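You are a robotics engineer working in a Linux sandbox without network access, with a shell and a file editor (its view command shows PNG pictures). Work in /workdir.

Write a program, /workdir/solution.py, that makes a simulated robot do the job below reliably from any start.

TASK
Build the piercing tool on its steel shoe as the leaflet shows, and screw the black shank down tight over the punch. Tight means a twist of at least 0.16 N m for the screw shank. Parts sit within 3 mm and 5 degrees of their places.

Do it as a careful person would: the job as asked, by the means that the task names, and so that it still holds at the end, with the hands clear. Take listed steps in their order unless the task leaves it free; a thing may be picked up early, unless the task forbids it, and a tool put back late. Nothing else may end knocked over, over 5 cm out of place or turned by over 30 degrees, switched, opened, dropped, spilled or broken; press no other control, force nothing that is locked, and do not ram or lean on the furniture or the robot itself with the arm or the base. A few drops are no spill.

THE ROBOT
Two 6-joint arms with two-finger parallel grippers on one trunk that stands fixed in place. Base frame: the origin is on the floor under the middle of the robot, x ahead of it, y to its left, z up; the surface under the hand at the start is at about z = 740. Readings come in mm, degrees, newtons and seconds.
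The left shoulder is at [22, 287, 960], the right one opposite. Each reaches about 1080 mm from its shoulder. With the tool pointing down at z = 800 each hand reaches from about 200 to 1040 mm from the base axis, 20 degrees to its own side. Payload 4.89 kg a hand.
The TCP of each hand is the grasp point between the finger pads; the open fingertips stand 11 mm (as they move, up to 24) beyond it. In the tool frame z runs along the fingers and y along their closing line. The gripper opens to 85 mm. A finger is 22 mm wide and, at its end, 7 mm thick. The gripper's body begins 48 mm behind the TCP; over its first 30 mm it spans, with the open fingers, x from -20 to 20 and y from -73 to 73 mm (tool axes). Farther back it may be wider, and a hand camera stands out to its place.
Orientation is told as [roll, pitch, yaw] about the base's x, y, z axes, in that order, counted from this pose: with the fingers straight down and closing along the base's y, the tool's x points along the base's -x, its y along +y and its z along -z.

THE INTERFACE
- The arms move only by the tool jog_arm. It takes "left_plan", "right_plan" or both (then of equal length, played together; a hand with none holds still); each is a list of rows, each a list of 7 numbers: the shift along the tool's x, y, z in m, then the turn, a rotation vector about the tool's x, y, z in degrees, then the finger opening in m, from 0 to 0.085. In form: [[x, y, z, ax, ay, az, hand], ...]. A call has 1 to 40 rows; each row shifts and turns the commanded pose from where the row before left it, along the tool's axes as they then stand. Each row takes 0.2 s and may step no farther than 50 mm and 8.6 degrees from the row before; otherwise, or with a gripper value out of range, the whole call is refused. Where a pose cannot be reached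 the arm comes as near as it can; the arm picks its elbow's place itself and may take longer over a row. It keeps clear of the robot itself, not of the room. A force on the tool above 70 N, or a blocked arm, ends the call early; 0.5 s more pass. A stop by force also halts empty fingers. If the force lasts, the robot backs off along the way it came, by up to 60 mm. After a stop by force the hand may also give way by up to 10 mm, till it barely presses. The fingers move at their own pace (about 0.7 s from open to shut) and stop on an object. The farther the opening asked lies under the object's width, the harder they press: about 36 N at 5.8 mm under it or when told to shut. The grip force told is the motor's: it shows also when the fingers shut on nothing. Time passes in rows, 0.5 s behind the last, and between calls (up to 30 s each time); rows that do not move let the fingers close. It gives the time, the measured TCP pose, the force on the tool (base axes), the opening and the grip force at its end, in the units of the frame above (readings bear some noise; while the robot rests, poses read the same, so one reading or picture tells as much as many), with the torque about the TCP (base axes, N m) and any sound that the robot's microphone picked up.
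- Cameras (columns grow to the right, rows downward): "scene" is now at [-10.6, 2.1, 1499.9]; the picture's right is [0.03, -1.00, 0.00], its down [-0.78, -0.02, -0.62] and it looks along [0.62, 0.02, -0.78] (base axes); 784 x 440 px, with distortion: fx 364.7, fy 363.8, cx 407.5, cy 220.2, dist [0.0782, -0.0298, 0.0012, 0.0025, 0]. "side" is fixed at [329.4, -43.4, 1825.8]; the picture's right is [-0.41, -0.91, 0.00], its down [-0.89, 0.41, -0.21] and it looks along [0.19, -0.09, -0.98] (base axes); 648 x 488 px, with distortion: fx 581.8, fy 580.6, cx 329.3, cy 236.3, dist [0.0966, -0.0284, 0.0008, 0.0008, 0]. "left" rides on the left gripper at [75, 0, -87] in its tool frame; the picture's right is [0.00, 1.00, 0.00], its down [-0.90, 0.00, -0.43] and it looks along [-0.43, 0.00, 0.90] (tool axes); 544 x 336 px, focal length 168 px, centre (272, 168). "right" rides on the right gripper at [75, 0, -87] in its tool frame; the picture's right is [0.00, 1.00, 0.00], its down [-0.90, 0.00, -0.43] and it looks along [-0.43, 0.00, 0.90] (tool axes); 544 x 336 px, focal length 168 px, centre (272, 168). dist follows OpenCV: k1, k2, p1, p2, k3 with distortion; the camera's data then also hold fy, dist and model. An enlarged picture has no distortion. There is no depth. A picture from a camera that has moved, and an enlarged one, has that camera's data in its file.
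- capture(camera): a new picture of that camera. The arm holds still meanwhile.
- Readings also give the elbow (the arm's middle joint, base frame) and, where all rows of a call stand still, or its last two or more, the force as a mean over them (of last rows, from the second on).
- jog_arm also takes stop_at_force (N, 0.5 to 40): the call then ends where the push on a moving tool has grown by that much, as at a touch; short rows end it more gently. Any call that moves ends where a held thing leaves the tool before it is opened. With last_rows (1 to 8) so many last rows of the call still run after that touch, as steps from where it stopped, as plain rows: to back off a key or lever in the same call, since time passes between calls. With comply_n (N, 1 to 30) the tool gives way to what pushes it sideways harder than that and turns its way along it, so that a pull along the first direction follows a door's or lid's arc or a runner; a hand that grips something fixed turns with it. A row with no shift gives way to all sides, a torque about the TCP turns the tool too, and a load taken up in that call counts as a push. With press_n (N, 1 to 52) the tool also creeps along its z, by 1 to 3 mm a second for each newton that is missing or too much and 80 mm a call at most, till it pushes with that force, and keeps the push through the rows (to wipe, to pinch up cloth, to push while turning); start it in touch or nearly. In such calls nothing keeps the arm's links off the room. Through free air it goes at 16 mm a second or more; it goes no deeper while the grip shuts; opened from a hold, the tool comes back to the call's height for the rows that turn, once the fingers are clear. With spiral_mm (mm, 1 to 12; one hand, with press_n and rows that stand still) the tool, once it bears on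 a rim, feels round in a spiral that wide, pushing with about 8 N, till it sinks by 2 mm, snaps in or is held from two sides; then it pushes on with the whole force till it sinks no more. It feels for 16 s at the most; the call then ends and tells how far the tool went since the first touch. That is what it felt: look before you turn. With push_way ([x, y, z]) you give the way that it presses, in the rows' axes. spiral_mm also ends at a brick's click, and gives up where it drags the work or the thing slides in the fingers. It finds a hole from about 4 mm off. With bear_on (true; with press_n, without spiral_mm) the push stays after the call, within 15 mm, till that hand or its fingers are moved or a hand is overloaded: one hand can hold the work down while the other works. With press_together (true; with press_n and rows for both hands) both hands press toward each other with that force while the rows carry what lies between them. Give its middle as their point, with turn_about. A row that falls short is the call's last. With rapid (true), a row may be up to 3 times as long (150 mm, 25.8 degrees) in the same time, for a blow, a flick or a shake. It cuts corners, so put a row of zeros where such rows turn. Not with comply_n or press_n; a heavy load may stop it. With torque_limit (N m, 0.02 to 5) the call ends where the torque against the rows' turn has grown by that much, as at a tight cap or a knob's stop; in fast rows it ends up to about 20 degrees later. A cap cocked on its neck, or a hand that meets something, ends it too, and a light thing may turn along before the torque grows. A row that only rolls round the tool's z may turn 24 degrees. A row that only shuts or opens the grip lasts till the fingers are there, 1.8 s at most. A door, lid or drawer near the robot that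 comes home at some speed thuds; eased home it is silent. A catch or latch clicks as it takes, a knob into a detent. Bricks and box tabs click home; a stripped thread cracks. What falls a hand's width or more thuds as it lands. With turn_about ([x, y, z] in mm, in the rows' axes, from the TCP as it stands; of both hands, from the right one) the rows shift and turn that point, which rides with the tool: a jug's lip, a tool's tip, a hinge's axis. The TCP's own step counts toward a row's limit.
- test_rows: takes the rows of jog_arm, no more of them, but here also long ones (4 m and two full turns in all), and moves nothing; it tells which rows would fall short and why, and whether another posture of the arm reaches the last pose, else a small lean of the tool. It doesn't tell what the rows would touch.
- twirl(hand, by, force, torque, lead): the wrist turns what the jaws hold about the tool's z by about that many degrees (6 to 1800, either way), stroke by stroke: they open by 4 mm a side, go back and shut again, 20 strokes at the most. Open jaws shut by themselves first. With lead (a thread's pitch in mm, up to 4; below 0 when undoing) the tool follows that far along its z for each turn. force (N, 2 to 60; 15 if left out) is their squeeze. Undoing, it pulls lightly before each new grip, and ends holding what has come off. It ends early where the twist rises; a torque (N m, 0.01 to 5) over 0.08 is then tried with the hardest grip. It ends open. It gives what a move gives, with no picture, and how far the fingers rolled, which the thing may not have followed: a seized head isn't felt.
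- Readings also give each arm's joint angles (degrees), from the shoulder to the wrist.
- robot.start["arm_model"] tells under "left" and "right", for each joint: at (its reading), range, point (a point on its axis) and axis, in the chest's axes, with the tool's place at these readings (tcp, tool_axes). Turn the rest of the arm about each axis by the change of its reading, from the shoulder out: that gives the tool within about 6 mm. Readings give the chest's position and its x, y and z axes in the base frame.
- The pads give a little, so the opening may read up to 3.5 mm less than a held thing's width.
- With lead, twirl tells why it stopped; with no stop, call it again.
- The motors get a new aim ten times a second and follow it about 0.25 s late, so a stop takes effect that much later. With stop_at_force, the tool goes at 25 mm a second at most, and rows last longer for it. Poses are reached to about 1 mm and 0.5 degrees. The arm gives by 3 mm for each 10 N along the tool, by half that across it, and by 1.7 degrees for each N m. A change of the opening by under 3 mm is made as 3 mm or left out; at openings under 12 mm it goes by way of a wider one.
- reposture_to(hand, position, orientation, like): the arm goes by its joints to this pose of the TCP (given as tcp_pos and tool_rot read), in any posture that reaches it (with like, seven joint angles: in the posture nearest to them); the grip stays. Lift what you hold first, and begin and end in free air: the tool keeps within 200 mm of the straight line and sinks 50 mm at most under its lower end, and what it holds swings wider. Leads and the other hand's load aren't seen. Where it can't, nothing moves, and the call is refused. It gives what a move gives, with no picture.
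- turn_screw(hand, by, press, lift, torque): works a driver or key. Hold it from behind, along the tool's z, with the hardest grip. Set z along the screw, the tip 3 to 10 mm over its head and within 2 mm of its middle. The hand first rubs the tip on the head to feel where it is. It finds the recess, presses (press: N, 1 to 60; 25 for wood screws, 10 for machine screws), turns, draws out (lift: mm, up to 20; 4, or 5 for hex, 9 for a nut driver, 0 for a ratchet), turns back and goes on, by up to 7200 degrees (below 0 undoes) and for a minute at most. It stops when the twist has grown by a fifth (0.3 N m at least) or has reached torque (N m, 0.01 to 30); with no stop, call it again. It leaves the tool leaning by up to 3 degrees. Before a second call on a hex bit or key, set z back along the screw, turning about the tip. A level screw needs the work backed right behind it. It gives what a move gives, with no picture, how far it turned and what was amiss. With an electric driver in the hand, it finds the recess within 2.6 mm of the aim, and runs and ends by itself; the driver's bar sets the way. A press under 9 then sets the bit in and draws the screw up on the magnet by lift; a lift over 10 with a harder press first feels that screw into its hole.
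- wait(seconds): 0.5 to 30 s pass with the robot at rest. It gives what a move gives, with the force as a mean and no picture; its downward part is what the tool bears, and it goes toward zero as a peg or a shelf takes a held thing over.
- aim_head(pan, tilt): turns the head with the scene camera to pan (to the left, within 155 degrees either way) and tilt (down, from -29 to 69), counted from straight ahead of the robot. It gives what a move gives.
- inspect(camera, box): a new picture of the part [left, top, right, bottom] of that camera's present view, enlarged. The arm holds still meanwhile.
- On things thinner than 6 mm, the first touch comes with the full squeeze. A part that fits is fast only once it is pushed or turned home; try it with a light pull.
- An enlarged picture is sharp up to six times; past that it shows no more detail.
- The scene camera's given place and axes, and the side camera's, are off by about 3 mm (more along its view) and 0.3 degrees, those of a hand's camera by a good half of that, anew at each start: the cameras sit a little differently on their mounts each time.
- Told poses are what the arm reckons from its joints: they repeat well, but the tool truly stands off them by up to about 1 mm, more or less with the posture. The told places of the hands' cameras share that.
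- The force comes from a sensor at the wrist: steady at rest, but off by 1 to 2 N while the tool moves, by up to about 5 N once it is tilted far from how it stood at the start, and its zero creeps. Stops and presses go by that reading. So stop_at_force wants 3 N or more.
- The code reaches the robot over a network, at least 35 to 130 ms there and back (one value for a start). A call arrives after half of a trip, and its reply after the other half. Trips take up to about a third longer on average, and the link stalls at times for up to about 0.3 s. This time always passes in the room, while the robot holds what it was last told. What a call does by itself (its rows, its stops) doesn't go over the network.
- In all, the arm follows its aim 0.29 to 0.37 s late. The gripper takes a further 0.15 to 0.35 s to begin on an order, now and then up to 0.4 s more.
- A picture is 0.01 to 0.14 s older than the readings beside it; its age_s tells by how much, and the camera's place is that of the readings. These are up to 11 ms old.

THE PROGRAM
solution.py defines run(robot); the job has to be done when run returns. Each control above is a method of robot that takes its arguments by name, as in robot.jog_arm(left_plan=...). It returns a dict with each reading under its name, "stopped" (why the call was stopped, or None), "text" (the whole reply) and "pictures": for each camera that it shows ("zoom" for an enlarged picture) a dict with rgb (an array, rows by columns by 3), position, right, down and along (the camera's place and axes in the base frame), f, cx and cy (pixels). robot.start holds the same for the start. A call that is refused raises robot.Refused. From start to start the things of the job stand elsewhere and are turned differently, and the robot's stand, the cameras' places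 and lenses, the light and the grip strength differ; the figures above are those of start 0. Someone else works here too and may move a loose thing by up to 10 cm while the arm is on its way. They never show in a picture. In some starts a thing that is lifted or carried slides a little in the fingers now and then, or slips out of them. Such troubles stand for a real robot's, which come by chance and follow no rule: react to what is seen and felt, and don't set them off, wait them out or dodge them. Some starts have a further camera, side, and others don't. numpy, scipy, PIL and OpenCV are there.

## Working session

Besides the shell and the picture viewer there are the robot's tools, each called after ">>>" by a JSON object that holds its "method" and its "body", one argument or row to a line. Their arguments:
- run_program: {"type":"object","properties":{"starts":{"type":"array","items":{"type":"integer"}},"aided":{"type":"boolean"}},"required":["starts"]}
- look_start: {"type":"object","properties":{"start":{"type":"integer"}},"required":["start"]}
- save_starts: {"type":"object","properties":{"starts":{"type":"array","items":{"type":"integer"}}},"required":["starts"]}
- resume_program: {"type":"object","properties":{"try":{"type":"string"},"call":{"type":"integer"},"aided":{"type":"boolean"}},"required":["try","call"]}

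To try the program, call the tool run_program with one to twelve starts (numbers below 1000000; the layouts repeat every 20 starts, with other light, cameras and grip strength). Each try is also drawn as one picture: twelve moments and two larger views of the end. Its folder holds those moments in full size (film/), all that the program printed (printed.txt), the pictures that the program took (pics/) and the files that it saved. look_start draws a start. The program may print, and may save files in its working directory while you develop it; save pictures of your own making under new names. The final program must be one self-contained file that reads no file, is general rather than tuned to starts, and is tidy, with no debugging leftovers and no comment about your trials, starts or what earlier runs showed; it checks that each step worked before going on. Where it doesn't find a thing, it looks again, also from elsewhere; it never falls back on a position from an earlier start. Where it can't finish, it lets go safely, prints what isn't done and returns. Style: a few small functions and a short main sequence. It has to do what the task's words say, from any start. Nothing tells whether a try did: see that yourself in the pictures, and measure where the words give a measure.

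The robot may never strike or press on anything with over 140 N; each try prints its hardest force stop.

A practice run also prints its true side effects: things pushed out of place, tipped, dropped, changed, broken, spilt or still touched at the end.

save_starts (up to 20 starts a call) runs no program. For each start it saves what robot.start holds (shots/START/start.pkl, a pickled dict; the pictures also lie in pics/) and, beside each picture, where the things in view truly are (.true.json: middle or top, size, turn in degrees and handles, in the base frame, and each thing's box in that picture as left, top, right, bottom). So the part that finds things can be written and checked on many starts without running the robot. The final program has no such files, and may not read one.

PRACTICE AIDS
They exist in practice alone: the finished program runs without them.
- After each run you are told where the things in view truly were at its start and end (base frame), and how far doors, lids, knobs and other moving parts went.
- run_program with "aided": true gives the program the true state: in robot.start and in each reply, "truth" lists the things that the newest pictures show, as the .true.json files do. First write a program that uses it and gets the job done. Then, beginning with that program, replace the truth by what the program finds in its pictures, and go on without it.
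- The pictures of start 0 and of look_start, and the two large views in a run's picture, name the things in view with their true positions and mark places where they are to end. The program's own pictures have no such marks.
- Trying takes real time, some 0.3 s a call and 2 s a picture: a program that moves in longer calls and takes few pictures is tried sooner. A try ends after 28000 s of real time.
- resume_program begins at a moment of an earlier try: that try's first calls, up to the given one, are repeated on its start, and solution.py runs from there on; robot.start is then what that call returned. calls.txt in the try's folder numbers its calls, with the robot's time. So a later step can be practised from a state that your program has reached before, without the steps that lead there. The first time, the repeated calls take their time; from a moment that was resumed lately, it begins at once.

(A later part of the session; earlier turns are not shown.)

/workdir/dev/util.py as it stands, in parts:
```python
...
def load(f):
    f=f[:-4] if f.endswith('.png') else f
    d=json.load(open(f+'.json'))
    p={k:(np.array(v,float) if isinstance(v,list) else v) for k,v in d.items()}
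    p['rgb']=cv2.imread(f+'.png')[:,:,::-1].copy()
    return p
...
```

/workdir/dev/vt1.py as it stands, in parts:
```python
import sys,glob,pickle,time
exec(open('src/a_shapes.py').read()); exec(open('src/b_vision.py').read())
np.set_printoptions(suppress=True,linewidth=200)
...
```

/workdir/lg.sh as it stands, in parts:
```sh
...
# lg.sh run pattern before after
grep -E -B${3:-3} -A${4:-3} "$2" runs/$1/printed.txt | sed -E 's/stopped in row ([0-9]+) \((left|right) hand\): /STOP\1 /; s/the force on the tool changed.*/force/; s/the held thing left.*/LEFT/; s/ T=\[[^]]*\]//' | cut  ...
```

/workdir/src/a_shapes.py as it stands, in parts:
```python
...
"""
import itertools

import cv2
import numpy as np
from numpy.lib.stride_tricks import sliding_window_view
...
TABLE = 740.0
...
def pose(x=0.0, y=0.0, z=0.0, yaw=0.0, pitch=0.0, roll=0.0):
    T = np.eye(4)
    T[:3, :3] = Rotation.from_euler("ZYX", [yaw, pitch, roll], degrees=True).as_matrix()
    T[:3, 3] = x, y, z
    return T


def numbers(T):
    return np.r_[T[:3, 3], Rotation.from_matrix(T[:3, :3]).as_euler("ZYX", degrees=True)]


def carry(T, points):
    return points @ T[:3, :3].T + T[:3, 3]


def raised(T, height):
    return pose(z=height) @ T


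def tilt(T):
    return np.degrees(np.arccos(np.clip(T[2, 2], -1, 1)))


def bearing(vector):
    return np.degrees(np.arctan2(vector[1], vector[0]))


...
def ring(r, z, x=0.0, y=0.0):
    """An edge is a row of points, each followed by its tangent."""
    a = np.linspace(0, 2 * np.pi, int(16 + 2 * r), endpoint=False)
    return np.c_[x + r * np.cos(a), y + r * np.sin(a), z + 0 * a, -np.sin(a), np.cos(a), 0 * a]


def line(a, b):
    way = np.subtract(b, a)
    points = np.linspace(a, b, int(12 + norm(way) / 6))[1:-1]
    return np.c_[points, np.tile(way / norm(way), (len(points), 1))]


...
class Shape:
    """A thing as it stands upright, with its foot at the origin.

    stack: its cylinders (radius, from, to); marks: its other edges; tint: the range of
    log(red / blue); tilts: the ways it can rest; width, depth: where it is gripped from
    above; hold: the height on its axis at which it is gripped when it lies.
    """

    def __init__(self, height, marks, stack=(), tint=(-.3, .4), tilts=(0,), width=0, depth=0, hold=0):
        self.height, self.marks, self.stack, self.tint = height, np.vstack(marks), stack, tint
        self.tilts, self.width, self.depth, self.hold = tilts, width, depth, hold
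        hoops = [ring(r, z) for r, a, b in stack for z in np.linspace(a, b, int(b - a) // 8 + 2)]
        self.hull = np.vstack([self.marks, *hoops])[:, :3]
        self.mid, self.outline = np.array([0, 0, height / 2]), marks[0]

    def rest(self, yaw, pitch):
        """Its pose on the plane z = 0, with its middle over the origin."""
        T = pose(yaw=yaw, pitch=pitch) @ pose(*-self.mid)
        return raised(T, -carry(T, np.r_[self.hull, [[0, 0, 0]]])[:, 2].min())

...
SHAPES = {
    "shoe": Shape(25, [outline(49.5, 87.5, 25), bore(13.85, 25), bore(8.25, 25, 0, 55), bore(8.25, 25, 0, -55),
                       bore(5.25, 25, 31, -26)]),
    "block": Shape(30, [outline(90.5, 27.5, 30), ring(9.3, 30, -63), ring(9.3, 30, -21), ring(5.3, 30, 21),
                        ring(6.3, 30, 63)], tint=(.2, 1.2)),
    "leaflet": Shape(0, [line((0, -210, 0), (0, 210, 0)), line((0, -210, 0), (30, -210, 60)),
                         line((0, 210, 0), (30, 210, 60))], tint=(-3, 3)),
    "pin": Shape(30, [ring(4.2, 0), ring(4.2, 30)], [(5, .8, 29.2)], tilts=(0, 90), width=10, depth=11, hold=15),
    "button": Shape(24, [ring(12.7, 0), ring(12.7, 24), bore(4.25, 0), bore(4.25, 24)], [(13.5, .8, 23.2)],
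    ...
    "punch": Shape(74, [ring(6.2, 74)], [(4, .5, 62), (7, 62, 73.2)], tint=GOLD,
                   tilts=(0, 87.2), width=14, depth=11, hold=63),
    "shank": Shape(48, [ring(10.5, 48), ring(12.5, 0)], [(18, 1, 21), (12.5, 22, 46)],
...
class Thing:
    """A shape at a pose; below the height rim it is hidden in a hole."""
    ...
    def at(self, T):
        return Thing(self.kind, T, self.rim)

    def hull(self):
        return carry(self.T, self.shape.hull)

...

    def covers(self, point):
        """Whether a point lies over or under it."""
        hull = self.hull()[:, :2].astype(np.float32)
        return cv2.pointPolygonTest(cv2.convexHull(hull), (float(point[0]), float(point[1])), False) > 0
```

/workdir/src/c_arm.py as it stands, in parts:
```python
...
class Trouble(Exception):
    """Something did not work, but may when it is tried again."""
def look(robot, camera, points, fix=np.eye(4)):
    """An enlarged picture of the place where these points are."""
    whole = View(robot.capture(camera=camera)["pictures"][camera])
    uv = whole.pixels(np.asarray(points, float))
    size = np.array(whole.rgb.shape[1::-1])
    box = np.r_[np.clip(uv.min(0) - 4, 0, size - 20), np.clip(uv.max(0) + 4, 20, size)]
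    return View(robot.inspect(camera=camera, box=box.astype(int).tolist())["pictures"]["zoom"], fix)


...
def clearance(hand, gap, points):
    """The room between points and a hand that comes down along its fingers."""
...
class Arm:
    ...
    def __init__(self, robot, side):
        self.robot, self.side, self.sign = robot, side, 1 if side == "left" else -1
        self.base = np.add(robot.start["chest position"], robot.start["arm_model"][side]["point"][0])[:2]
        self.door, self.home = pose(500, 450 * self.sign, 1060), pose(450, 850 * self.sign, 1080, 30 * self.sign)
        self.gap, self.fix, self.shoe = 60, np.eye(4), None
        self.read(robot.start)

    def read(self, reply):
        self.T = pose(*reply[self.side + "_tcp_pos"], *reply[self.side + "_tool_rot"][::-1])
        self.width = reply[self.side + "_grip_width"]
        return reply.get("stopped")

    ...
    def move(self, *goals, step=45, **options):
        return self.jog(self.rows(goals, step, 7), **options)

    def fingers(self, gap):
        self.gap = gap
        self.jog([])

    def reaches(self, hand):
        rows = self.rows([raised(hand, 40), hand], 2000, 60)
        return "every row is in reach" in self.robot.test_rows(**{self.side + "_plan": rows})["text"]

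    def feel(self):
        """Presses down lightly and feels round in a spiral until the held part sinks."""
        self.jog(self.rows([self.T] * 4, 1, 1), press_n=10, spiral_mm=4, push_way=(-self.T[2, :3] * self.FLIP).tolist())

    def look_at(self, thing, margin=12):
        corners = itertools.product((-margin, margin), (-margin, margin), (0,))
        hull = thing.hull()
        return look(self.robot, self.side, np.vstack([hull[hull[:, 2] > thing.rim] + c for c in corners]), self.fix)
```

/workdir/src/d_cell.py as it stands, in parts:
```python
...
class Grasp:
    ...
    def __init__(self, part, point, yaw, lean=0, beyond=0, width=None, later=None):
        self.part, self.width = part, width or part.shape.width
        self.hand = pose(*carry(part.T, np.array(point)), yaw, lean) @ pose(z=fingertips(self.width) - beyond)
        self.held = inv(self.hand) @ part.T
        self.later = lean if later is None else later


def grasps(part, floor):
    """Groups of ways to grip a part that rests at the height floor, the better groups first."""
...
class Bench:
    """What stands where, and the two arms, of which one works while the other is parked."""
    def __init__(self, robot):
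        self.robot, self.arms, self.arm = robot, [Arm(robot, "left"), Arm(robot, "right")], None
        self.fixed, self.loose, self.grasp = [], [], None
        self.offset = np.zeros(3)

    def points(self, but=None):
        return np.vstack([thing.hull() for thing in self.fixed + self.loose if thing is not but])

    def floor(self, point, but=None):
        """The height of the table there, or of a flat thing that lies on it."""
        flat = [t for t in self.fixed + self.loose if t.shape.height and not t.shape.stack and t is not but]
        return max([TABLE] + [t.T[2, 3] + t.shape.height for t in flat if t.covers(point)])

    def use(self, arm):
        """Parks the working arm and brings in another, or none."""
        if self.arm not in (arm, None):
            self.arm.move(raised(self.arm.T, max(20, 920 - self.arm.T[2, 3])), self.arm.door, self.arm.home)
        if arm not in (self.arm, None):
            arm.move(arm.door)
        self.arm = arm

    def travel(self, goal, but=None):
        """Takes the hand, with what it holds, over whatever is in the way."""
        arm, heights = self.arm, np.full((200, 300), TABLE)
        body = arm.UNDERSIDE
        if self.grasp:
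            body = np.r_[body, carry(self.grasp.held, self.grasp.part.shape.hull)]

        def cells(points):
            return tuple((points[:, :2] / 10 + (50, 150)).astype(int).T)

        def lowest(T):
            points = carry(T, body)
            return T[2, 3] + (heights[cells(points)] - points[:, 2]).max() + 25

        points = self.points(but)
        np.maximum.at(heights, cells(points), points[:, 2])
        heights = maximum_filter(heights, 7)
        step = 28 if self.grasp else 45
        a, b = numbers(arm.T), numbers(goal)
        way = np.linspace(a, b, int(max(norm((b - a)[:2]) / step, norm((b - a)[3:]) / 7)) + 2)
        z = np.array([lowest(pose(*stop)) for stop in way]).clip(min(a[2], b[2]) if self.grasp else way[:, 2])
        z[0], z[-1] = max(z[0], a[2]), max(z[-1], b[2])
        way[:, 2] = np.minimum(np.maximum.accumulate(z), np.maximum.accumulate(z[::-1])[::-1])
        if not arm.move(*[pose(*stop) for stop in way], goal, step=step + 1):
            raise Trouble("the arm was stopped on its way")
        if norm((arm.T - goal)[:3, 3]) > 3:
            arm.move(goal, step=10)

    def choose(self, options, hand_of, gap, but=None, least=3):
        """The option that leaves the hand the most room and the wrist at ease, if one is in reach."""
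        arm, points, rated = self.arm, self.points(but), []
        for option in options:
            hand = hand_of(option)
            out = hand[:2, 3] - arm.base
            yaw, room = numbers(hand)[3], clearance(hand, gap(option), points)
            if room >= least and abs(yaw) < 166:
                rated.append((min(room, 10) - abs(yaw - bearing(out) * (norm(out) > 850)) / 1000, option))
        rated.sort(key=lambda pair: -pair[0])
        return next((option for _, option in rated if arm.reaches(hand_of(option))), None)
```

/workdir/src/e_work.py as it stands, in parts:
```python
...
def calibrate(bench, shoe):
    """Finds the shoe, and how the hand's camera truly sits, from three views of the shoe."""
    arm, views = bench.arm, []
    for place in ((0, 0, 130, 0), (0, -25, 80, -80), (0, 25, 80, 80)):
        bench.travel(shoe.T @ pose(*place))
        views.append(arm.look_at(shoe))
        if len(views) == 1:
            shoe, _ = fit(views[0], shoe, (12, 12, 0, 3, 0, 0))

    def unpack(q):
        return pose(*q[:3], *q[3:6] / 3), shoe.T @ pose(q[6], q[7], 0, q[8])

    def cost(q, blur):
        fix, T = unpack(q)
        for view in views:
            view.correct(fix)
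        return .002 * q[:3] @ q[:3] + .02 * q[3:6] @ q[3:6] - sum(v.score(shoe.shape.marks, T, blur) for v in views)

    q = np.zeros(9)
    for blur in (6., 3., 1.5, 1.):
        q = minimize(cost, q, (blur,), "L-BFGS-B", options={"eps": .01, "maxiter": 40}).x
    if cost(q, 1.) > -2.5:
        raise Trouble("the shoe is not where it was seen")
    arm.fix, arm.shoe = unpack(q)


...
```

```bash
cd /workdir && python3 - <<'EOF'
import re
p='src/a_shapes.py'; s=open(p).read()
s=s.replace("import itertools\n\n","import itertools\nfrom collections import Counter\n\n")
s=s.replace('''    def __init__(self, height, marks, stack=(), tint=(-.3, .4), tilts=(0,), width=0, depth=0, hold=0):
        self.height, self.marks, self.stack, self.tint = height, np.vstack(marks), stack, tint
        self.tilts, self.width, self.depth, self.hold = tilts, width, depth, hold
        hoops = [ring(r, z) for r, a, b in stack for z in np.linspace(a, b, int(b - a) // 8 + 2)]
        self.hull = np.vstack([self.marks, *hoops])[:, :3]
        self.mid, self.outline = np.array([0, 0, height / 2]), marks[0]
''','''    def __init__(self, height, marks, stack=(), face=(), tint=(-.3, .4), tilts=(0,), width=0, depth=0, hold=0):
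        self.height, self.marks, self.stack, self.tint = height, np.vstack(marks), stack, tint
        self.tilts, self.width, self.depth, self.hold = tilts, width, depth, hold
        self.mid, self.outline, self.flat = np.array([0, 0, height / 2]), marks[0], not (stack or face)
        if self.flat:
            face = [self.outline * (k, k, 1, 1, 1, 1) for k in (.4, .7)] + [self.outline * (1, 1, 0, 1, 1, 1)]
        hoops = [ring(r, z) for r, a, b in stack for z in np.linspace(a, b, int(b - a) // 8 + 2)]
        self.hull = np.vstack([self.marks, *hoops, *face])[:, :3]
''')
s=s.replace('''        return raised(T, -carry(T, np.r_[self.hull, [[0, 0, 0]]])[:, 2].min())''','''        return raised(T, -carry(T, self.hull)[:, 2].min())''')
s=s.replace('''line((0, 210, 0), (30, 210, 60))], tint=(-3, 3)),''','''line((0, 210, 0), (30, 210, 60))],
                     face=[line((x, -215, 2 * x), (x, 215, 2 * x)) for x in range(0, 140, 7)], tint=(-3, 3)),''')
s=s.replace("tilts=(0, 87.2), width=14","tilts=(0, 87.2, 180), width=14")
s=s.replace('''    stack: its cylinders (radius, from, to); marks: its other edges; tint: the range of
    log(red / blue); tilts: the ways it can rest; width, depth: where it is gripped from
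    above; hold: the height on its axis at which it is gripped when it lies.
''','''    stack: its cylinders (radius, from, to); marks: its other edges; face: more of its surface;
    tint: the range of log(red / blue); tilts: the ways it can rest, the usual one first;
    width, depth: how it is gripped from above; hold: where on its axis, when it lies.
''')
open(p,'w').write(s)
EOF
cat > src/b_vision.py <<'EOF'

# ---------------------------------------------------------------- vision

def edge_strength(tensor, du, dv):
    """How much more the picture changes across the direction (du, dv) than along it."""
    a, b, c = tensor
    across = np.maximum(a * dv * dv - 2 * b * du * dv + c * du * du, 0)
    along = np.maximum(a + c - across, 0)
    return np.log((np.sqrt(across) + .02) / (np.sqrt(along) + .02))


class View:
    """A picture and its pinhole camera; fix corrects the camera's told pose."""

    def __init__(self, picture, fix=np.eye(4)):
        self.rgb, self.f = picture["rgb"], picture["f"]
        self.centre = np.array([picture["cx"], picture["cy"]]) - .5
        self.told, self.tensors, self.open = np.eye(4), {}, np.ones(self.rgb.shape[:2], np.uint8)
        self.told[:3] = np.transpose([picture[key] for key in ("right", "down", "along", "position")])
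        self.correct(fix)

    def correct(self, fix):
        T = self.told @ fix
        self.axes, self.eye = T[:3, :3], T[:3, 3]

    def pixels(self, points):
        local = (points - self.eye) @ self.axes
        return local[..., :2] / local[..., 2:] * self.f + self.centre

    def project(self, edges, T):
        """Pixels and directions of edges, for one pose or for many."""
        turn, shift = np.swapaxes(T[..., :3, :3], -1, -2), T[..., None, :3, 3]
        uv = self.pixels(edges[:, :3] @ turn + shift)
        way = self.pixels((edges[:, :3] + .1 * edges[:, 3:]) @ turn + shift) - uv
        return np.moveaxis(uv, -1, 0), np.moveaxis(way / norm(way, axis=-1, keepdims=True), -1, 0)

    def tensor(self, blur):
        if blur not in self.tensors:
            image = cv2.GaussianBlur(np.log(self.rgb.astype(np.float32) + 20), (0, 0), blur)
            gu, gv = (cv2.Sobel(image, -1, *order) * blur / 8 for order in ((1, 0), (0, 1)))
            self.tensors[blur] = [(gu * gu).mean(2), (gu * gv).mean(2), (gv * gv).mean(2)]
        return self.tensors[blur]

    def strengths(self, edges, T, blur=1.0):
        """About 0 for each edge point that the picture does not show, and 1 to 2 for the others."""
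        (u, v), way = self.project(edges, T)
        tensor = [map_coordinates(layer, [v, u], order=1) for layer in self.tensor(blur)]
        return edge_strength(tensor, *way) * map_coordinates(self.open, [v, u], order=0)

    def has_tint(self, thing):
        u, v = self.pixels(.7 * carry(thing.T, thing.edges(self)[:, :3]) + .3 * thing.mid).T
        red, blue = (map_coordinates(self.rgb[..., i], [v, u], order=0) + 5.0 for i in (0, 2))
        return thing.shape.tint[0] < np.median(np.log(red / blue)) < thing.shape.tint[1]


def fit(view, thing, span, pivot=None, stiff=0.0):
    """Moves a thing onto its edges in the picture; gives it with the share of its edges that show.

    span: how far it may go in x, y, z, yaw, pitch and roll of the pivot's frame.
    """
    pivot = pose(*thing.mid) if pivot is None else pivot
    free = np.flatnonzero(span)
    span, rest = np.take(span, free), inv(pivot) @ thing.T

    def moved(offsets):
        full = np.zeros((len(offsets), 6))
        full[:, free] = offsets
        D = np.tile(np.eye(4), (len(full), 1, 1))
        D[:, :3, :3], D[:, :3, 3] = Rotation.from_euler("ZYX", full[:, 3:], degrees=True).as_matrix(), full[:, :3]
        return pivot @ D @ rest

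    def costs(offsets, edges, blur):
        return stiff * np.log1p(offsets ** 2).sum(1) - view.strengths(edges, moved(offsets), blur).mean(1)

    def cost_and_slope(q, edges, blur):
        c = costs(q + np.r_[[0 * q], np.eye(len(q)) * .02, np.eye(len(q)) * -.02], edges, blur)
        return c[0], (c[1:len(q) + 1] - c[len(q) + 1:]) / .04

    coarse = round(max(1., .6 * view.f / norm(thing.mid - view.eye)), 1)
    grid = np.array(list(itertools.product(*[np.arange(-(s // 1.5), s // 1.5 + 1) * 1.5 for s in span])))
    q = grid[np.argmin(costs(grid, thing.edges(view), coarse))]
    for blur in sorted({coarse, max(1., coarse / 2), 1.}, reverse=True):
        edges = thing.at(moved([q])[0]).edges(view)
        q = minimize(cost_and_slope, q, (edges, blur), "L-BFGS-B", True, bounds=np.c_[-span - 1, span + 1],
                     options={"maxiter": 25}).x
    T = moved([q])[0]
    return thing.at(T), np.tanh(view.strengths(edges, T)).mean()


class Map(View):
    """Pictures from one place, redrawn as one that looks straight down, 1 mm a pixel on the table."""

    def __init__(self, views, low, high):
        eye, corner = views[0].eye, np.subtract(low, 200)
        x, y = np.mgrid[corner[0]:high[0] + 250, corner[1]:high[1] + 200]
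        rgba = np.zeros((*x.shape, 4), np.uint8)
        for view in views:
            uv = view.pixels(np.dstack([x, y, np.full(x.shape, TABLE)])).astype(np.float32)
            cv2.remap(np.dstack([view.rgb, view.open]), uv, None, cv2.INTER_LINEAR, rgba, cv2.BORDER_TRANSPARENT)
        cy, cx = eye[:2] - corner + .5
        super().__init__(dict(rgb=rgba[..., :3], f=eye[2] - TABLE, cx=cx, cy=cy, position=eye,
                              right=(0, 1, 0), down=(1, 0, 0), along=(0, 0, -1)))
        self.open, self.reach = cv2.erode(rgba[..., 3], np.ones((9, 9))), int(min(46, self.f / 12))
        self.cells = list(itertools.product(*map(range, low, high, [int(1.7 * self.reach)] * 2)))
        self.layers = np.tanh([edge_strength(self.tensor(1.6), np.cos(a), np.sin(a))
                               for a in np.arange(12, dtype=np.float32) * np.pi / 12])

    def outline(self, thing):
        return cv2.convexHull(self.pixels(thing.hull()).astype(np.int32))

    def hide(self, thing):
        """Takes the edges of a known thing out of the search."""
        if thing.shape.flat:
            for u, v in self.project(thing.edges(self), thing.T)[0].T.astype(int):
                cv2.circle(self.open, (u, v), 4, 0, -1)
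        else:
            cv2.fillConvexPoly(self.open, self.outline(thing), 0)
            cv2.polylines(self.open, [self.outline(thing)], True, 0, 4)

    def search(self, kind, rests, spots):
        """Likely poses of a kind of thing in cells round the spots, the likeliest first."""
        windows = sliding_window_view(self.layers * self.open, (2 * self.reach + 1,) * 2, axis=(1, 2))[..., ::2, ::2]

        def matches(thing):
            edges = thing.edges(self)
            (u, v), (du, dv) = self.project(edges[::len(edges) // 60 + 1], thing.T)
            way = np.rint(np.arctan2(dv, du) * 12 / np.pi).astype(int) % 12
            corner = np.clip(np.rint([v, u]).T - self.reach, 0, np.subtract(windows.shape[1:3], 1))
            return windows[(way, *corner.T.astype(int))].mean(0)

        found = []
        for spot, group in itertools.product(spots, rests):
            things = [Thing(kind, pose(*spot) @ rest) for rest in group]
            scores = np.array([matches(thing) for thing in things])
            best = scores.max(0)
            for i, j in np.argwhere((best == maximum_filter(best, 9)) & (best > .2)):
                thing = things[scores[:, i, j].argmax()]
                shift = (2 * np.array([i, j]) - self.reach) * (self.eye[2] - thing.mid[2]) / self.f
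                found.append((best[i, j], thing.at(pose(*shift) @ thing.T)))
        return [thing for _, thing in sorted(found, key=lambda pair: -pair[0])]

EOF
cat > dev/vlib.py <<'EOF'
import sys,glob,pickle,time,os
for f in ('a_shapes','b_vision'): exec(open(f'/workdir/src/{f}.py').read())
np.set_printoptions(suppress=True,linewidth=200)
NAMES={'stop pin':'pin','die button':'button','guide pillar':'pillar','stripper plate':'stripper','die spring':'spring','punch plate':'plate','guide bush':'bush','piercing punch':'punch','screw shank':'shank','die shoe':'shoe','pillar block':'block','leaflet':'leaflet'}
def loadlook(f):
    d=pickle.load(open(f,'rb')); d['pic']['rgb']=cv2.imdecode(d['pic']['rgb'],1); return d
EOF
cat > dev/vt5.py <<'EOF'
exec(open('dev/vlib.py').read())
from collections import defaultdict
R=defaultdict(list)
for f in sorted(glob.glob('runs/010_*/look*_pick_*.pkl'))+sorted(glob.glob('runs/010_*/look*_placed_*.pkl')):
    d=loadlook(f); k=d['kind']; v=View(d['pic'],d['fix'])
    rim=770 if (k in('pin','pillar','punch') and d['tag']=='pick') else {'pin':765,'button':765,'pillar':765,'bush':837,'punch':844}.get(k,0)*(d['tag']=='placed')
    t=Thing(k,d['T'],rim)
    if d['tag']=='pick': s,sc=fit(v,t,(9,9,0,10 if tilt(t.T)>30 else 0 if t.shape.stack else 4,0,0))
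    else: s,sc=fit(v,t,(1.5,1.5,12,0,0,0),stiff=.03)
    tr=[np.array(x['centre'])-[0,0,4*(k=='plate')]-s.mid for x in d['truth'] if NAMES.get(x['name'])==k]
    e=min(tr,key=norm) if tr else np.full(3,99)
    R[d['tag'],k].append(f'{sc:.2f}/{norm(e):.1f}'+('' if v.has_tint(s) else 'T'))
for k in R: print(k,' '.join(R[k]))
EOF
time python3 dev/vt5.py
```

```text
('pick', 'pin') 0.80/1.2 0.80/0.1 0.85/0.3 0.76/1.6 0.77/1.9 0.85/0.5
('pick', 'button') 0.75/0.6 0.80/0.7 0.84/0.4 0.75/0.5 0.71/1.4 0.75/0.8
('pick', 'pillar') 0.67/0.5 0.65/1.0 0.67/1.1 0.68/1.2 0.69/1.3 0.67/1.2 0.73/0.6 0.70/0.6 0.73/1.3 0.68/1.0 0.70/1.6 0.68/1.5 0.69/0.8 0.66/0.7
('pick', 'stripper') 0.86/0.3 0.85/0.2 0.83/0.6 0.86/0.9 0.88/1.2 0.88/0.5 0.87/0.5 0.88/0.5 0.87/0.6 0.87/0.6 0.88/0.6
('pick', 'spring') 0.88/0.7 0.88/0.3 0.85/0.7 0.88/1.0 0.83/0.3 0.88/1.1 0.88/1.5 0.87/1.4 0.87/2.0 0.86/1.6 0.86/1.0 0.85/0.5
('pick', 'plate') 0.88/0.0 0.92/0.5 0.88/0.8 0.12/46.4 0.91/0.2 0.90/0.1 0.92/0.7
('pick', 'bush') 0.78/0.7 0.81/0.9 0.81/0.7 0.82/0.7 0.81/1.2 0.83/0.8 0.83/0.6 0.89/0.5 0.83/0.6 0.83/0.8 0.81/0.6 0.84/0.8 0.87/0.9
('pick', 'punch') 0.81/0.5 0.82/0.7 0.82/0.2 0.78/1.2 0.79/1.7 0.79/0.1
('pick', 'shank') 0.51/0.9 0.73/0.9 0.72/0.2 0.52/0.5 0.24/2.0 0.24/1.2 0.26/2.8 0.24/1.4 0.21/3.0 0.65/0.3 0.75/1.1 0.75/0.7 0.53/0.7 0.70/0.8 0.72/0.7 0.51/2.4 0.18/1.8 0.18/1.9 0.18/1.7 0.18/2.1 0.20/2.1 0.55/1.4 0.72/0.8 0.71/0.8
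('placed', 'pin') 0.76/0.6 0.76/0.3 0.82/0.7 0.72/1.2 0.71/1.9
('placed', 'button') 0.85/1.7 0.83/1.5 0.85/1.7 0.87/1.3 0.85/2.4
('placed', 'pillar') 0.70/1.0 0.76/1.0 0.75/1.1 0.81/0.8 0.78/0.9 0.76/0.9 0.74/0.8 0.81/1.2 0.74/2.0 0.78/1.9 0.78/0.8 0.84/0.8
('placed', 'stripper') 0.64/0.4 0.64/0.8 0.59/1.3 0.62/1.9 0.60/2.2
('placed', 'spring') 0.66/0.4 0.61/0.7 0.65/0.8 0.63/0.9 0.62/0.9 0.64/0.6 0.60/1.4 0.62/0.8 0.67/1.3 0.63/1.2 0.36/13.2 0.38/13.7
('placed', 'plate') 0.77/0.3 0.77/0.6 0.74/0.7 0.76/0.6 0.73/0.4 0.20/16.9
('placed', 'bush') 0.65/1.0 0.67/0.8 0.71/1.2 0.72/0.9 0.69/1.2 0.69/0.5 0.68/1.1 0.68/0.7 0.65/0.9 0.63/1.1 nan/2.6T nan/15.0T
('placed', 'punch') 0.84/0.3 0.84/0.6 0.85/1.0 0.84/1.3 0.85/2.3 nan/13.4T
('placed', 'shank') 0.71/1.6 0.69/1.2 0.77/1.4 0.53/7.3<string>:73: RuntimeWarning: Mean of empty slice.
numpy/_core/_methods.py:136: RuntimeWarning: invalid value encountered in divide
  ret = um.true_divide(
<string>:87: RuntimeWarning: Mean of empty slice.
numpy/_core/_methods.py:144: RuntimeWarning: invalid value encountered in scalar divide
  ret = ret.dtype.type(ret / rcount)
numpy/_core/fromnumeric.py:3860: RuntimeWarning: Mean of empty slice.
  return _methods._mean(a, axis=axis, dtype=dtype,

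real	0m24.971s
user	0m45.175s
sys	0m0.486s
```

```bash
cd /workdir && cat > src/f_find.py <<'EOF'

# ---------------------------------------------------------------- finding things

KIT = Counter(block=1, plate=1, stripper=1, shank=1, spring=2, bush=2, button=1, pillar=2, punch=1, pin=1)
SLOTS = {"pillar": ((-63, -21, 21, 63), 6), "punch": ((-21, 21), 6), "pin": ((-63, 63), 20)}  # in the block


def corners(low, high):
    return list(itertools.product(*zip(low, high), (TABLE, TABLE + 60)))


def maps(bench):
    """Maps of the table: from the head with both arms out of the way, and then from the hands."""
    bench.use(None)
    tiles = [corners((x, y), (x + 370, y + 620)) for x in (250, 590) for y in (-600, -20)]
    chart = Map([look(bench.robot, "scene", tile) for tile in tiles], (280, -560), (960, 600))
    chart.eye += bench.offset
    yield chart
    for y, x in itertools.product((0, 320, -320), (760, 480)):
        bench.use(bench.arms[y < 0])
        bench.travel(pose(x, y, 1030))
        low, high = (x - 200, y - 200), (x + 170, y + 200)
        yield Map([look(bench.robot, bench.arm.side, corners(low, high), bench.arm.fix)], low, high)


def rests(kind, tilts):
    """For each tilt, the turns of a thing that look different."""
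    shape = SHAPES[kind]
    count = int(np.ptp(shape.hull, axis=0).max() / 2) + 6
    return [[shape.rest(yaw, pitch) for yaw in np.arange(1 if shape.stack and pitch % 180 == 0 else count) * 360 / count]
            for pitch in tilts]


def best_match(chart, guesses, least):
    fits = [fit(chart, guess, (1.5, 1.5, 0, 3, 0, 0)) for guess in guesses if chart.has_tint(guess)]
    thing, score = max(fits, key=lambda pair: pair[1], default=(None, 0))
    return thing if score > least else None


def locate(bench, chart, kind, seat):
    """A part where it is laid out; given the seat, also one that has fallen or is stuck over that."""
    shoe, guesses = bench.fixed[0], []

    def possible(thing):
        return (-420 < (thing.mid - shoe.mid)[1] < 550 and chart.has_tint(thing)
                and abs(thing.hull()[:, 2].min() - bench.floor(thing.mid)) < 2
                and not any(thing.is_like(other) for other in bench.mistaken))

    if kind in SLOTS:
        places, z = SLOTS[kind]
        guesses += [Thing(kind, block.T @ pose(x, 0, z), TABLE + 30)
                    for block in bench.loose if block.kind == "block" for x in places]
    if seat or kind not in SLOTS:
        spots = {(x, y, bench.floor((x + dx, y + dy, TABLE + 35))) for x, y in chart.cells
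                 for dx, dy in itertools.product((-30, 0, 30), repeat=2)} if seat else [(*c, TABLE) for c in chart.cells]
        found = chart.search(kind, rests(kind, SHAPES[kind].tilts[:None if seat else 1]), spots)
        guesses += itertools.islice(filter(possible, found), 12)
    if seat and seat.kind == kind:
        guesses += [seat.at(raised(seat.T, z)) for z in np.arange(0, TABLE + 125 - seat.T[2, 3], 3)]
    return best_match(chart, guesses, .42)


def survey(bench, seat=None):
    """Brings the list of loose things up to date; seat is the place of the part that is being built in."""
    for number, chart in enumerate(maps(bench)):
        if number == 0:
            bench.loose = [thing for thing in bench.loose if is_there(bench, chart, thing)]
        for thing in bench.fixed + bench.loose:
            chart.hide(thing)
        for kind in bench.missing().elements():
            thing = locate(bench, chart, kind, seat)
            if thing:
                bench.loose.append(thing)
                chart.hide(thing)
        if not bench.missing():
            return


def is_there(bench, chart, thing):
    middle = chart.pixels(thing.mid)
    return (fit(chart, thing, (3, 3, 0, 0, 0, 0))[1] > .35
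            or any(cv2.pointPolygonTest(chart.outline(other), middle, False) > 0
                   for other in bench.fixed[2:] if norm(other.mid - chart.eye) < norm(thing.mid - chart.eye)))


def find(bench, seat):
    """A loose part for this seat."""
    def parts():
        return [thing for thing in bench.loose if thing.kind == seat.kind]

    if bench.missing():
        survey(bench, seat)
    if not parts():
        bench.mistaken = []
        raise Trouble(f"the {seat.kind} is not to be seen")
    return min(parts(), key=lambda part: norm((part.mid - seat.mid)[:2]))


def find_shoe(bench):
    """Finds the shoe and the leaflet behind it, and measures the shoe with both hands' cameras."""
    for chart in maps(bench):
        shoe = best_match(chart, chart.search("shoe", rests("shoe", [0]), [(*c, TABLE) for c in chart.cells])[:4], .6)
        if shoe:
            break
    else:
        raise Trouble("the shoe is not to be seen")
    behind = [(shoe.mid[0] + 210, shoe.mid[1] + y, TABLE) for y in (-80, 0, 80)]
    leaflets = chart.search("leaflet", [[pose(yaw=yaw / 2) for yaw in range(-20, 21)]], behind)
    bench.fixed = [shoe] + leaflets[:1]
    for arm in bench.arms[::-1]:
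        bench.use(arm)
        calibrate(bench, shoe)
    bench.offset += (bench.arm.shoe - shoe.T)[:3, 3]
    bench.fixed[0] = shoe.at(bench.arm.shoe)
EOF
python3 - <<'EOF'
p='/workdir/src/a_shapes.py'; s=open(p).read()
s=s.replace('''    def covers(self, point):''','''    def is_like(self, other):
        return self.kind == other.kind and norm(self.mid - other.mid) < 5 and self.T[:3, 2] @ other.T[:3, 2] > .95

    def covers(self, point):''')
open(p,'w').write(s)
p='/workdir/src/d_cell.py'; s=open(p).read()
s=s.replace('''        self.fixed, self.loose, self.grasp = [], [], None
        self.offset = np.zeros(3)
''','''        self.fixed, self.loose, self.mistaken, self.grasp = [], [], [], None
        self.offset = np.zeros(3)  # from where the head sees things to where the hands do

    def missing(self):
        return KIT - Counter(thing.kind for thing in self.fixed + self.loose)
''')
s=s.replace('''    def floor(self, point, but=None):
        """The height of the table there, or of a flat thing that lies on it."""
        flat = [t for t in self.fixed + self.loose if t.shape.height and not t.shape.stack and t is not but]
        return max([TABLE] + [t.T[2, 3] + t.shape.height for t in flat if t.covers(point)])
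''','''    def floor(self, point):
        """The height of the table, or of a flat thing, under a point."""
        tops = [t.T[2, 3] + t.shape.height for t in self.fixed + self.loose if t.shape.flat and t.covers(point)]
        return max([TABLE] + [top for top in tops if top < point[2]])
''')
s=s.replace('''    def points(self, but=None):
        return np.vstack([thing.hull() for thing in self.fixed + self.loose if thing is not but])
''','''    def points(self):
        return np.vstack([np.zeros((0, 3))] + [thing.hull() for thing in self.fixed + self.loose])
''')
s=s.replace("def travel(self, goal, but=None):","def travel(self, goal):").replace("points = self.points(but)\n","points = self.points()\n")
s=s.replace("gap, but=None, least=3):","gap, least):").replace("self.arm, self.points(but), []","self.arm, self.points(), []")
open(p,'w').write(s)
EOF
sed -n 1,200p src/d_cell.py | grep -n "but" ; grep -n "but" src/e_work.py
```

```text
30:    floor = bench.floor(part.mid, but=part)
167:    ("button", pose(0, 0, 15), 25, 25),
```

```bash
cd /workdir && python3 - <<'EOF'
p='/workdir/src/d_cell.py'; s=open(p).read()
s=s.replace('''    def points(self):
        return np.vstack([np.zeros((0, 3))] + [thing.hull() for thing in self.fixed + self.loose])
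''','''    def points(self, but=None):
        return np.vstack([np.zeros((0, 3))] + [thing.hull() for thing in self.fixed + self.loose if thing is not but])
''')
i=s.index("    def choose(")
s=s[:i]+'''    def choose(self, options, hands, gap, least, rise=40, but=None):
        """Of options with these hand poses, the one in reach that leaves the most room and the wrist at ease."""
        points, rated = self.points(but), []
        for option, hand in zip(options, hands):
            out = hand[:2, 3] - self.arm.base
            yaw, room = numbers(hand)[3], clearance(hand, gap, points)
            if room >= least and abs(yaw) < 166:
                rated.append((abs(yaw - bearing(out) * (norm(out) > 850)) / 1000 - min(room, 10), option, hand))
        rated.sort(key=lambda entry: entry[0])
        return next((option for _, option, hand in rated if self.arm.reaches(raised(hand, rise), hand)), None)
'''
s=s.replace('''        self.later = lean if later is None else later
''','''        self.later, self.gap = lean if later is None else later, 0
''')
open(p,'w').write(s)
p='/workdir/src/c_arm.py'; s=open(p).read()
s=s.replace('''    def reaches(self, hand):
        rows = self.rows([raised(hand, 40), hand], 2000, 60)
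''','''    def reaches(self, *goals):
        rows = self.rows(goals, 2000, 60)
''')
open(p,'w').write(s)
EOF
cat > src/e_work.py <<'EOF'

# ---------------------------------------------------------------- handling

def plan_seat(bench, grasp, seat):
    """The turn of a part in its seat that suits the hand, or None if it cannot go there with this grasp."""
    goals = [seat.T @ pose(yaw=yaw) for yaw in range(0, 360, 180 if seat.shape.flat else 15) if tilt(grasp.held) < 20]
    return bench.choose(goals, [goal @ inv(grasp.held) for goal in goals], grasp.width + 12, .1, seat.entry + 25)


def plan_grasp(bench, part, seat):
    """The best grasp in reach; if there is one, a grasp that can take the part straight to its seat."""
    others = []
    for least, spare in ((3, 14), (1, 7), (.1, 7)):
        for group in grasps(part, bench.floor(part.mid)):
            gap = min(85, group[0].width + spare)
            grasp = bench.choose(group, [grasp.hand for grasp in group], gap, least, but=part)
            if grasp:
                grasp.gap = gap
                if tilt(part.T) > 30 or plan_seat(bench, grasp, seat) is not None:
                    return grasp
                others.append(grasp)
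    if not others:
        raise Trouble(f"the {part.kind} is out of reach")
    return others[0]


def approach(bench, part, seat):
    """Brings the open hand before a part and looks at it closely; gives the grasp."""
    arm = bench.arm
    turn = 4 if part.shape.flat else 10 if 30 < tilt(part.T) < 150 else 0
    for _ in range(3):
        grasp = plan_grasp(bench, part, seat)
        arm.gap = grasp.gap
        bench.travel(grasp.hand @ pose(z=carry(grasp.held, part.shape.hull)[:, 2].max() + 50))
        view = arm.look_at(part, 14)
        seen, score = fit(view, grasp.part, (9, 9, 0, turn, 0, 0))
        bench.loose.remove(part)
        if score < .45 or not view.has_tint(seen):
            bench.mistaken.append(part)
            raise Trouble(f"the {part.kind} is not where it was seen")
        shift, part = norm(seen.mid - part.mid), seen
        bench.loose.append(part)
        if shift < 4:
            break
    bench.loose.remove(part)
    grasp.hand = part.T @ inv(grasp.held)
    return grasp


def pick(bench, part, seat):
    arm, grasp = bench.arm, approach(bench, part, seat)
    arm.move(grasp.hand @ pose(z=carry(grasp.held, part.shape.hull)[:, 2].max() + 28))
    if not arm.move(grasp.hand, step=4, stop_at_force=6):
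        raise Trouble(f"the fingers met something at the {part.kind}")
    arm.fingers(0)
    if abs(arm.width - grasp.width) > 3.5:
        arm.fingers(grasp.gap)
        raise Trouble(f"the fingers did not close on the {part.kind}")
    x, _, z, _, pitch, _ = numbers(inv(arm.T) @ grasp.hand)
    grasp.held, bench.grasp = pose(x, 0, z, 0, pitch) @ grasp.held, grasp
    arm.move(raised(arm.T, 30), step=10)
    check_grip(bench)


def check_grip(bench):
    if bench.arm.width < 4:
        raise Trouble(f"the {bench.grasp.part.kind} has slipped out of the fingers")


def bring(bench, goal, height):
    """Carries the held part to that height over its goal, allowing for how it has slid in the fingers."""
    arm, grasp = bench.arm, bench.grasp
    bench.travel(raised(goal, height + 20) @ inv(grasp.held))
    check_grip(bench)
    part = Thing(grasp.part.kind, arm.T @ grasp.held)
    seen, score = fit(arm.look_at(part), part, (0, 0, 7.5, 0, 6, 0), arm.T @ pose(z=-18), stiff=.03)
    grasp.held = inv(arm.T) @ seen.T
    arm.move(raised(goal, height) @ inv(grasp.held), step=5, stop_at_force=8)
    for _ in range(3):
        miss = (goal - arm.T @ grasp.held)[:2, 3]
        if norm(miss) > .6:
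            arm.move(pose(*miss * .8) @ arm.T)
    check_grip(bench)


def lower(bench, goal, force):
    """Lowers the held part until it bears on something; gives its height over the goal."""
    def height():
        return (bench.arm.T @ bench.grasp.held - goal)[2, 3]

    if height() > -2:
        bench.arm.move(raised(bench.arm.T, -height() - 3), step=2, stop_at_force=force)
    check_grip(bench)
    return height()


def release(bench, back):
    arm, bench.grasp = bench.arm, None
    arm.fingers(min(85, arm.width + 12))
    arm.move(arm.T @ pose(z=back), step=12)


def set_down(bench):
    """Puts the held part on a free place of the table; a leaning grasp turns it towards upright."""
    arm, grasp, shape = bench.arm, bench.grasp, bench.grasp.part.shape
    turned = pose(yaw=90 * arm.sign, pitch=grasp.later) @ grasp.held
    turned = pose(*-carry(turned, shape.mid)) @ turned
    turned = raised(turned, TABLE - carry(turned, shape.hull)[:, 2].min())
    points = bench.points()[:, :2]
    spots = sorted(itertools.product(range(380, 600, 30), np.arange(-90, 330, 30) * arm.sign),
                   key=lambda spot: norm(spot - arm.T[:2, 3]) / 100 - min(120, norm(points - spot, axis=1).min()))
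    for goal in (pose(*spot) @ turned for spot in spots):
        if bench.choose([True], [goal @ inv(grasp.held)], 60, 10):
            bring(bench, goal, 8)
            lower(bench, goal, 4)
            release(bench, 50)
            return bench.loose.append(Thing(grasp.part.kind, goal))
    raise Trouble("there is no free place on the table")


def insert(bench, goal, entry):
    """Lowers the held part into its seat, feeling for the way in where it catches."""
    arm = bench.arm
    bring(bench, goal, entry + 5)
    for _ in range(3):
        if lower(bench, goal, 6) < 5.5 or lower(bench, goal, 8) < 5.5:
            return
        arm.feel()
    if lower(bench, goal, 8) > 5.5:
        arm.move(raised(arm.T, (goal - arm.T @ bench.grasp.held)[2, 3] + entry + 10), step=8)
        raise Trouble(f"the {bench.grasp.part.kind} does not go in")


def tighten(bench):
    for _ in range(4):
        stopped = bench.arm.read(bench.robot.twirl(hand=bench.arm.side, by=1400, force=15, torque=.25, lead=2))
        if stopped:
            return "rose to the torque" in stopped
    return False


def is_seated(bench, part):
    seen, score = fit(bench.arm.look_at(part), part, (1.5, 1.5, 6, 0, 0, 0), stiff=.03)
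    return score > .45 and abs(seen.mid[2] - part.mid[2]) < 3.5


# ---------------------------------------------------------------- the job

# kind, its foot's place on the shoe, the height at which it begins to enter, and of the hole's rim
STEPS = [
    ("pin", pose(31, -26, 11), 25, 25),
    ("button", pose(0, 0, 15), 25, 25),
    ("pillar", pose(0, -55, 5), 25, 25),
    ("pillar", pose(0, 55, 5), 25, 25),
    ("stripper", pose(0, 0, 39, 90), 118, 0),
    ("spring", pose(0, -55, 51), 118, 0),
    ("spring", pose(0, 55, 51), 118, 0),
    ("plate", pose(0, 0, 83, 90), 118, 0),
    ("bush", pose(0, -55, 84), 118, 97),
    ("bush", pose(0, 55, 84), 118, 97),
    ("punch", pose(0, 0, 43), 105, 104),
    ("shank", pose(0, 0, 103.4), 117, 0),
]


def begin(bench):
    for arm in bench.arms:
        if arm is not bench.arm:
            arm.move(arm.home)
    bench.robot.aim_head(pan=0, tilt=52)
    find_shoe(bench)
    survey(bench)
    return True


def build_in(bench, kind, place, entry, rim):
    """Takes a part to its seat, or one move nearer to that; tells whether it is seated."""
    seat = Thing(kind, bench.fixed[0].T @ place, TABLE + rim)
    part = find(bench, seat)
    bench.use(min(bench.arms, key=lambda arm: max(norm(part.mid[:2] - arm.base), norm(seat.mid[:2] - arm.base))
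                  - 60 * (arm is bench.arm)))
    seat = seat.at(bench.arm.shoe @ place)
    seat.entry = entry - place[2, 3]
    pick(bench, part, seat)
    goal = plan_seat(bench, bench.grasp, seat)
    if goal is None:
        set_down(bench)
        return False
    insert(bench, goal, seat.entry)
    if kind == "shank":
        tighten(bench)
        goal = raised(goal, -6.4)
    release(bench, part.shape.depth + 18)
    if not is_seated(bench, seat.at(goal)):
        raise Trouble(f"the {kind} is not in its seat")
    bench.fixed.append(seat.at(goal))
    bench.mistaken = []
    return True


def recover(bench):
    """Puts down what the hand still holds, or draws the empty hand back."""
    arm = bench.arm
    if bench.grasp and arm.width > 4:
        try:
            return set_down(bench)
        except Trouble as trouble:
            print(trouble)
            arm.move(raised(arm.T, TABLE - arm.T[2, 3]), step=5, stop_at_force=4)
            release(bench, 0)
    bench.grasp = None
    if arm:
        arm.move(arm.T @ pose(z=40), step=10)


def persist(bench, action, *details):
    for _ in range(10):
        try:
            if action(bench, *details):
                return True
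        except (Trouble, bench.robot.Refused) as trouble:
            print(trouble)
            recover(bench)
    return False


def run(robot):
    bench, steps = Bench(robot), list(STEPS)
    if persist(bench, begin):
        while steps and persist(bench, build_in, *steps[0]):
            steps.pop(0)
    bench.use(None)
    if steps:
        print("not done:", ", ".join(step[0] for step in steps))
EOF
python3 - <<'EOF'
import re,subprocess
old=open('/workdir/dev/e_work_old.py').read() if False else None
EOF
cat >> src/f_find.py <<'EOF'


def calibrate(bench, shoe):
    """Measures the shoe, and how the hand's camera truly sits, from three views of the shoe."""
    arm, views = bench.arm, []
    for place in ((0, 0, 130, 0), (0, -25, 80, -80), (0, 25, 80, 80)):
        bench.travel(shoe.T @ pose(*place))
        views.append(arm.look_at(shoe))
        if len(views) == 1:
            shoe, score = fit(views[0], shoe, (12, 12, 0, 3, 0, 0))

    def unpack(q):
        return pose(*q[:3], *q[3:6] / 3), shoe.T @ pose(q[6], q[7], 0, q[8])

    def cost(q, blur):
        fix, T = unpack(q)
        for view in views:
            view.correct(fix)
        return (.002 * q[:3] @ q[:3] + .02 * q[3:6] @ q[3:6]
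                - sum(view.strengths(shoe.shape.marks, T, blur).mean() for view in views))

    q = np.zeros(9)
    for blur in (6., 3., 1.5, 1.):
        q = minimize(cost, q, (blur,), "L-BFGS-B", options={"eps": .01, "maxiter": 40}).x
    if cost(q, 1.) > -3:
        raise Trouble("the shoe is not where it was seen")
    arm.fix, arm.shoe = unpack(q)
EOF
cat > dev/harness.py <<'EOF'


# ================================================================ practice harness (not part of the final file)
import pickle as _pk, time as _time, traceback as _tb
np.set_printoptions(suppress=True, linewidth=200)
_NAMES={'stop pin':'pin','die button':'button','guide pillar':'pillar','stripper plate':'stripper','die spring':'spring','punch plate':'plate','guide bush':'bush','piercing punch':'punch','screw shank':'shank','die shoe':'shoe','pillar block':'block','leaflet':'leaflet'}
class _S: n=0; truth=[]; bench=None; drops={}; rng=None; maps=0; last=None; saved=0
def _who(skip=2):
    return '>'.join(f.name for f in _tb.extract_stack()[:-skip] if f.name not in ('run','_run0','persist','<genexpr>','<listcomp>','<module>','jog','call','<lambda>','_wrap') and 'solution' in f.filename)[-48:]
class _Robot:
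    def __init__(s,r): s.r=r; s.start=r.start; s.Refused=r.Refused
    def __getattr__(s,name):
        def call(**kw):
            side=next((k[:-5] for k in kw if k.endswith('_plan')),kw.get('hand'))
            b=_S.bench
            if name=='jog_arm' and b and b.grasp and _S.drops.get(b.grasp.part.kind,0)>0 and _who().endswith(_DROP_IN) and len(kw[side+'_plan'])>3:
                _S.drops[b.grasp.part.kind]-=1
                rows=kw[side+'_plan']; k=int(_S.rng.integers(0,len(rows)-1))
                rows=[list(r) for r in rows[:k+4]]
                for r in rows[k:]: r[6]=min(.085,(b.arm.width+7)/1000)
                print(f'INJECT drop {b.grasp.part.kind} row {k}/{len(kw[side+"_plan"])}')
                s.r.jog_arm(**{side+'_plan':rows}); _S.n+=2
                rep=dict(s.r.jog_arm(**{side+'_plan':[[0]*7]})); rep['stopped']='injected drop'
            else:
                rep=getattr(s.r,name)(**kw); _S.n+=1
            if name in('capture','inspect') and 'truth' in rep: _S.truth=(_S.truth+list(rep['truth']))[-140:]; _S.last=rep['truth']
            if side and name!='test_rows':
                st=(rep['stopped'] or '').replace('the force on the tool changed','force')[-70:]
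                print(f"   #{_S.n} {side[0]} t={rep['clock']:.0f} {_who()} p={rep[side+'_tcp_pos']} r={rep[side+'_tool_rot']} F={rep[side+'_wrist_force']} w={rep[side+'_grip_width']} {st}")
            return rep
        return call
def _err(t,truth):
    c=[(np.array(x['centre'])-[0,0,4*(t.kind=='plate')]-t.mid,x['tilt']) for x in truth or [] if _NAMES.get(x['name'])==t.kind]
    if not c: return ''
    e,tl=min(c,key=lambda p:norm(p[0])); return f'err={e.round(1)} tilt={tl}'+(' WRONG' if norm(e)>6 and t.kind!='leaflet' else '')
def _draw(view,things,name):
    im=np.ascontiguousarray(view.rgb[:,:,::-1])
    for t in things:
        for u,v in view.pixels(carry(t.T,t.edges(view)[:,:3])):
            if 0<=u<im.shape[1]-1 and 0<=v<im.shape[0]-1: im[int(round(v)),int(round(u))]=(0,0,255)
    cv2.imwrite(name,im[::-1,::-1] if isinstance(view,Map) else im,[cv2.IMWRITE_JPEG_QUALITY,92])
_fit=fit
def fit(view,thing,span,pivot=None,stiff=0.0):
    t,sc=_fit(view,thing,span,pivot,stiff)
    if not isinstance(view,Map):
        who=_who().split('>')[-1]
        print(f'  FIT#{_S.n} {who} {t.kind} {sc:.2f} {numbers(t.T).round(1)} moved={(t.mid-thing.mid).round(1)} {_err(t,_S.last)}')
        _draw(view,[t],f'fit{_S.n:04d}_{who}_{t.kind}.jpg')
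        if _SAVE: _pk.dump(dict(rgb=cv2.imencode('.png',view.rgb)[1],f=view.f,centre=view.centre,axes=view.axes,eye=view.eye,kind=t.kind,T0=thing.T,T=t.T,rim=t.rim,span=span,pivot=pivot,truth=_S.last,hand=_S.bench.arm.T,who=who),open(f'fit{_S.n:04d}.pkl','wb'))
    return t,sc
_best=best_match
def best_match(chart,guesses,least):
    global fit
    got=[]; f0=fit
    def spy(*a,**k):
        r=f0(*a,**k); got.append(r); return r
    fit=spy
    try: t=_best(chart,guesses,least)
    finally: fit=f0
    got.sort(key=lambda p:-p[1]); out=[]
    for x,sc in got:
        if not any(x.is_like(o) for o,_ in out): out.append((x,sc))
    print('  MATCH',out[0][0].kind if out else None,' | '.join(f'{sc:.2f} {x.mid.round().astype(int)} {tilt(x.T):.0f}' for x,sc in out[:4]),_err(t,_S.truth) if t else 'NONE')
    return t
_Map0=Map.__init__
def _mapinit(s,views,low,high):
    _Map0(s,views,low,high); _S.maps+=1; s.name=f'map{_S.n:04d}'; b=_S.bench
    print(f' MAP#{_S.n}',low,high,'missing',dict(b.missing()))
    if _S.maps>2 or _SAVE:
        _pk.dump(dict(views=[dict(rgb=cv2.imencode('.png',v.rgb)[1],f=v.f,centre=v.centre,axes=v.axes,eye=v.eye) for v in views],low=low,high=high,offset=b.offset,truth=_S.truth,
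                 fixed=[(t.kind,t.T,t.rim) for t in b.fixed],loose=[(t.kind,t.T,t.rim) for t in b.loose]),open(s.name+'.pkl','wb'))
    if getattr(_S,'chart',None) is not None: _draw(_S.chart,b.fixed+b.loose,_S.chart.name+'.jpg')
    _S.chart=s
Map.__init__=_mapinit
_survey=survey
def survey(bench,seat=None):
    _S.truth=[]; t0=_time.process_time(); _survey(bench,seat)
    _draw(_S.chart,bench.fixed+bench.loose,_S.chart.name+'.jpg'); _S.chart=None
    print(f' SURVEY took {_time.process_time()-t0:.0f} s; missing',dict(bench.missing()))
_Bench0=Bench.__init__
def _benchinit(s,robot): _Bench0(s,robot); _S.bench=s
Bench.__init__=_benchinit
_build=build_in
def build_in(bench,kind,*a):
    print(f'===== {kind} #{_S.n}'); return _build(bench,kind,*a)
_recover=recover
def recover(bench):
    print('TROUBLE',_tb.format_exc().strip().split('\n')[-1]); _recover(bench)
_run0=run
def run(robot):
    _S.rng=np.random.default_rng(int(np.sum(robot.start['pictures']['scene']['rgb']))); 
    _S.drops={k:1 for k in _S.rng.permutation(_DROP_KINDS)[:_DROPS]} if _DROPS else {}
    try: _run0(_Robot(robot))
    except Exception: print('CRASH',_tb.format_exc())
    print('END', _S.n)
    print('.'*1000)
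EOF
cat > mk.sh <<'EOF'
#!/bin/bash
# mk.sh            -> final file
# mk.sh dev [DROPS] [KINDS] [WHERE] [SAVE] -> with the practice harness
cd /workdir
cat src/a_shapes.py src/b_vision.py src/c_arm.py src/d_cell.py src/f_find.py src/e_work.py > solution.py
if [ "$1" = dev ]; then
  echo "_DROPS=${2:-0}; _DROP_KINDS='${3:-pin button pillar stripper spring plate bush punch shank}'.split(); _DROP_IN=tuple('${4:-travel>move}'.split()); _SAVE=${5:-0}" >> solution.py
  cat dev/harness.py >> solution.py
fi
python3 -m py_compile solution.py && wc -l solution.py
EOF
chmod +x mk.sh && ./mk.sh dev 0 "" "" 1
```

```text
981 solution.py
```

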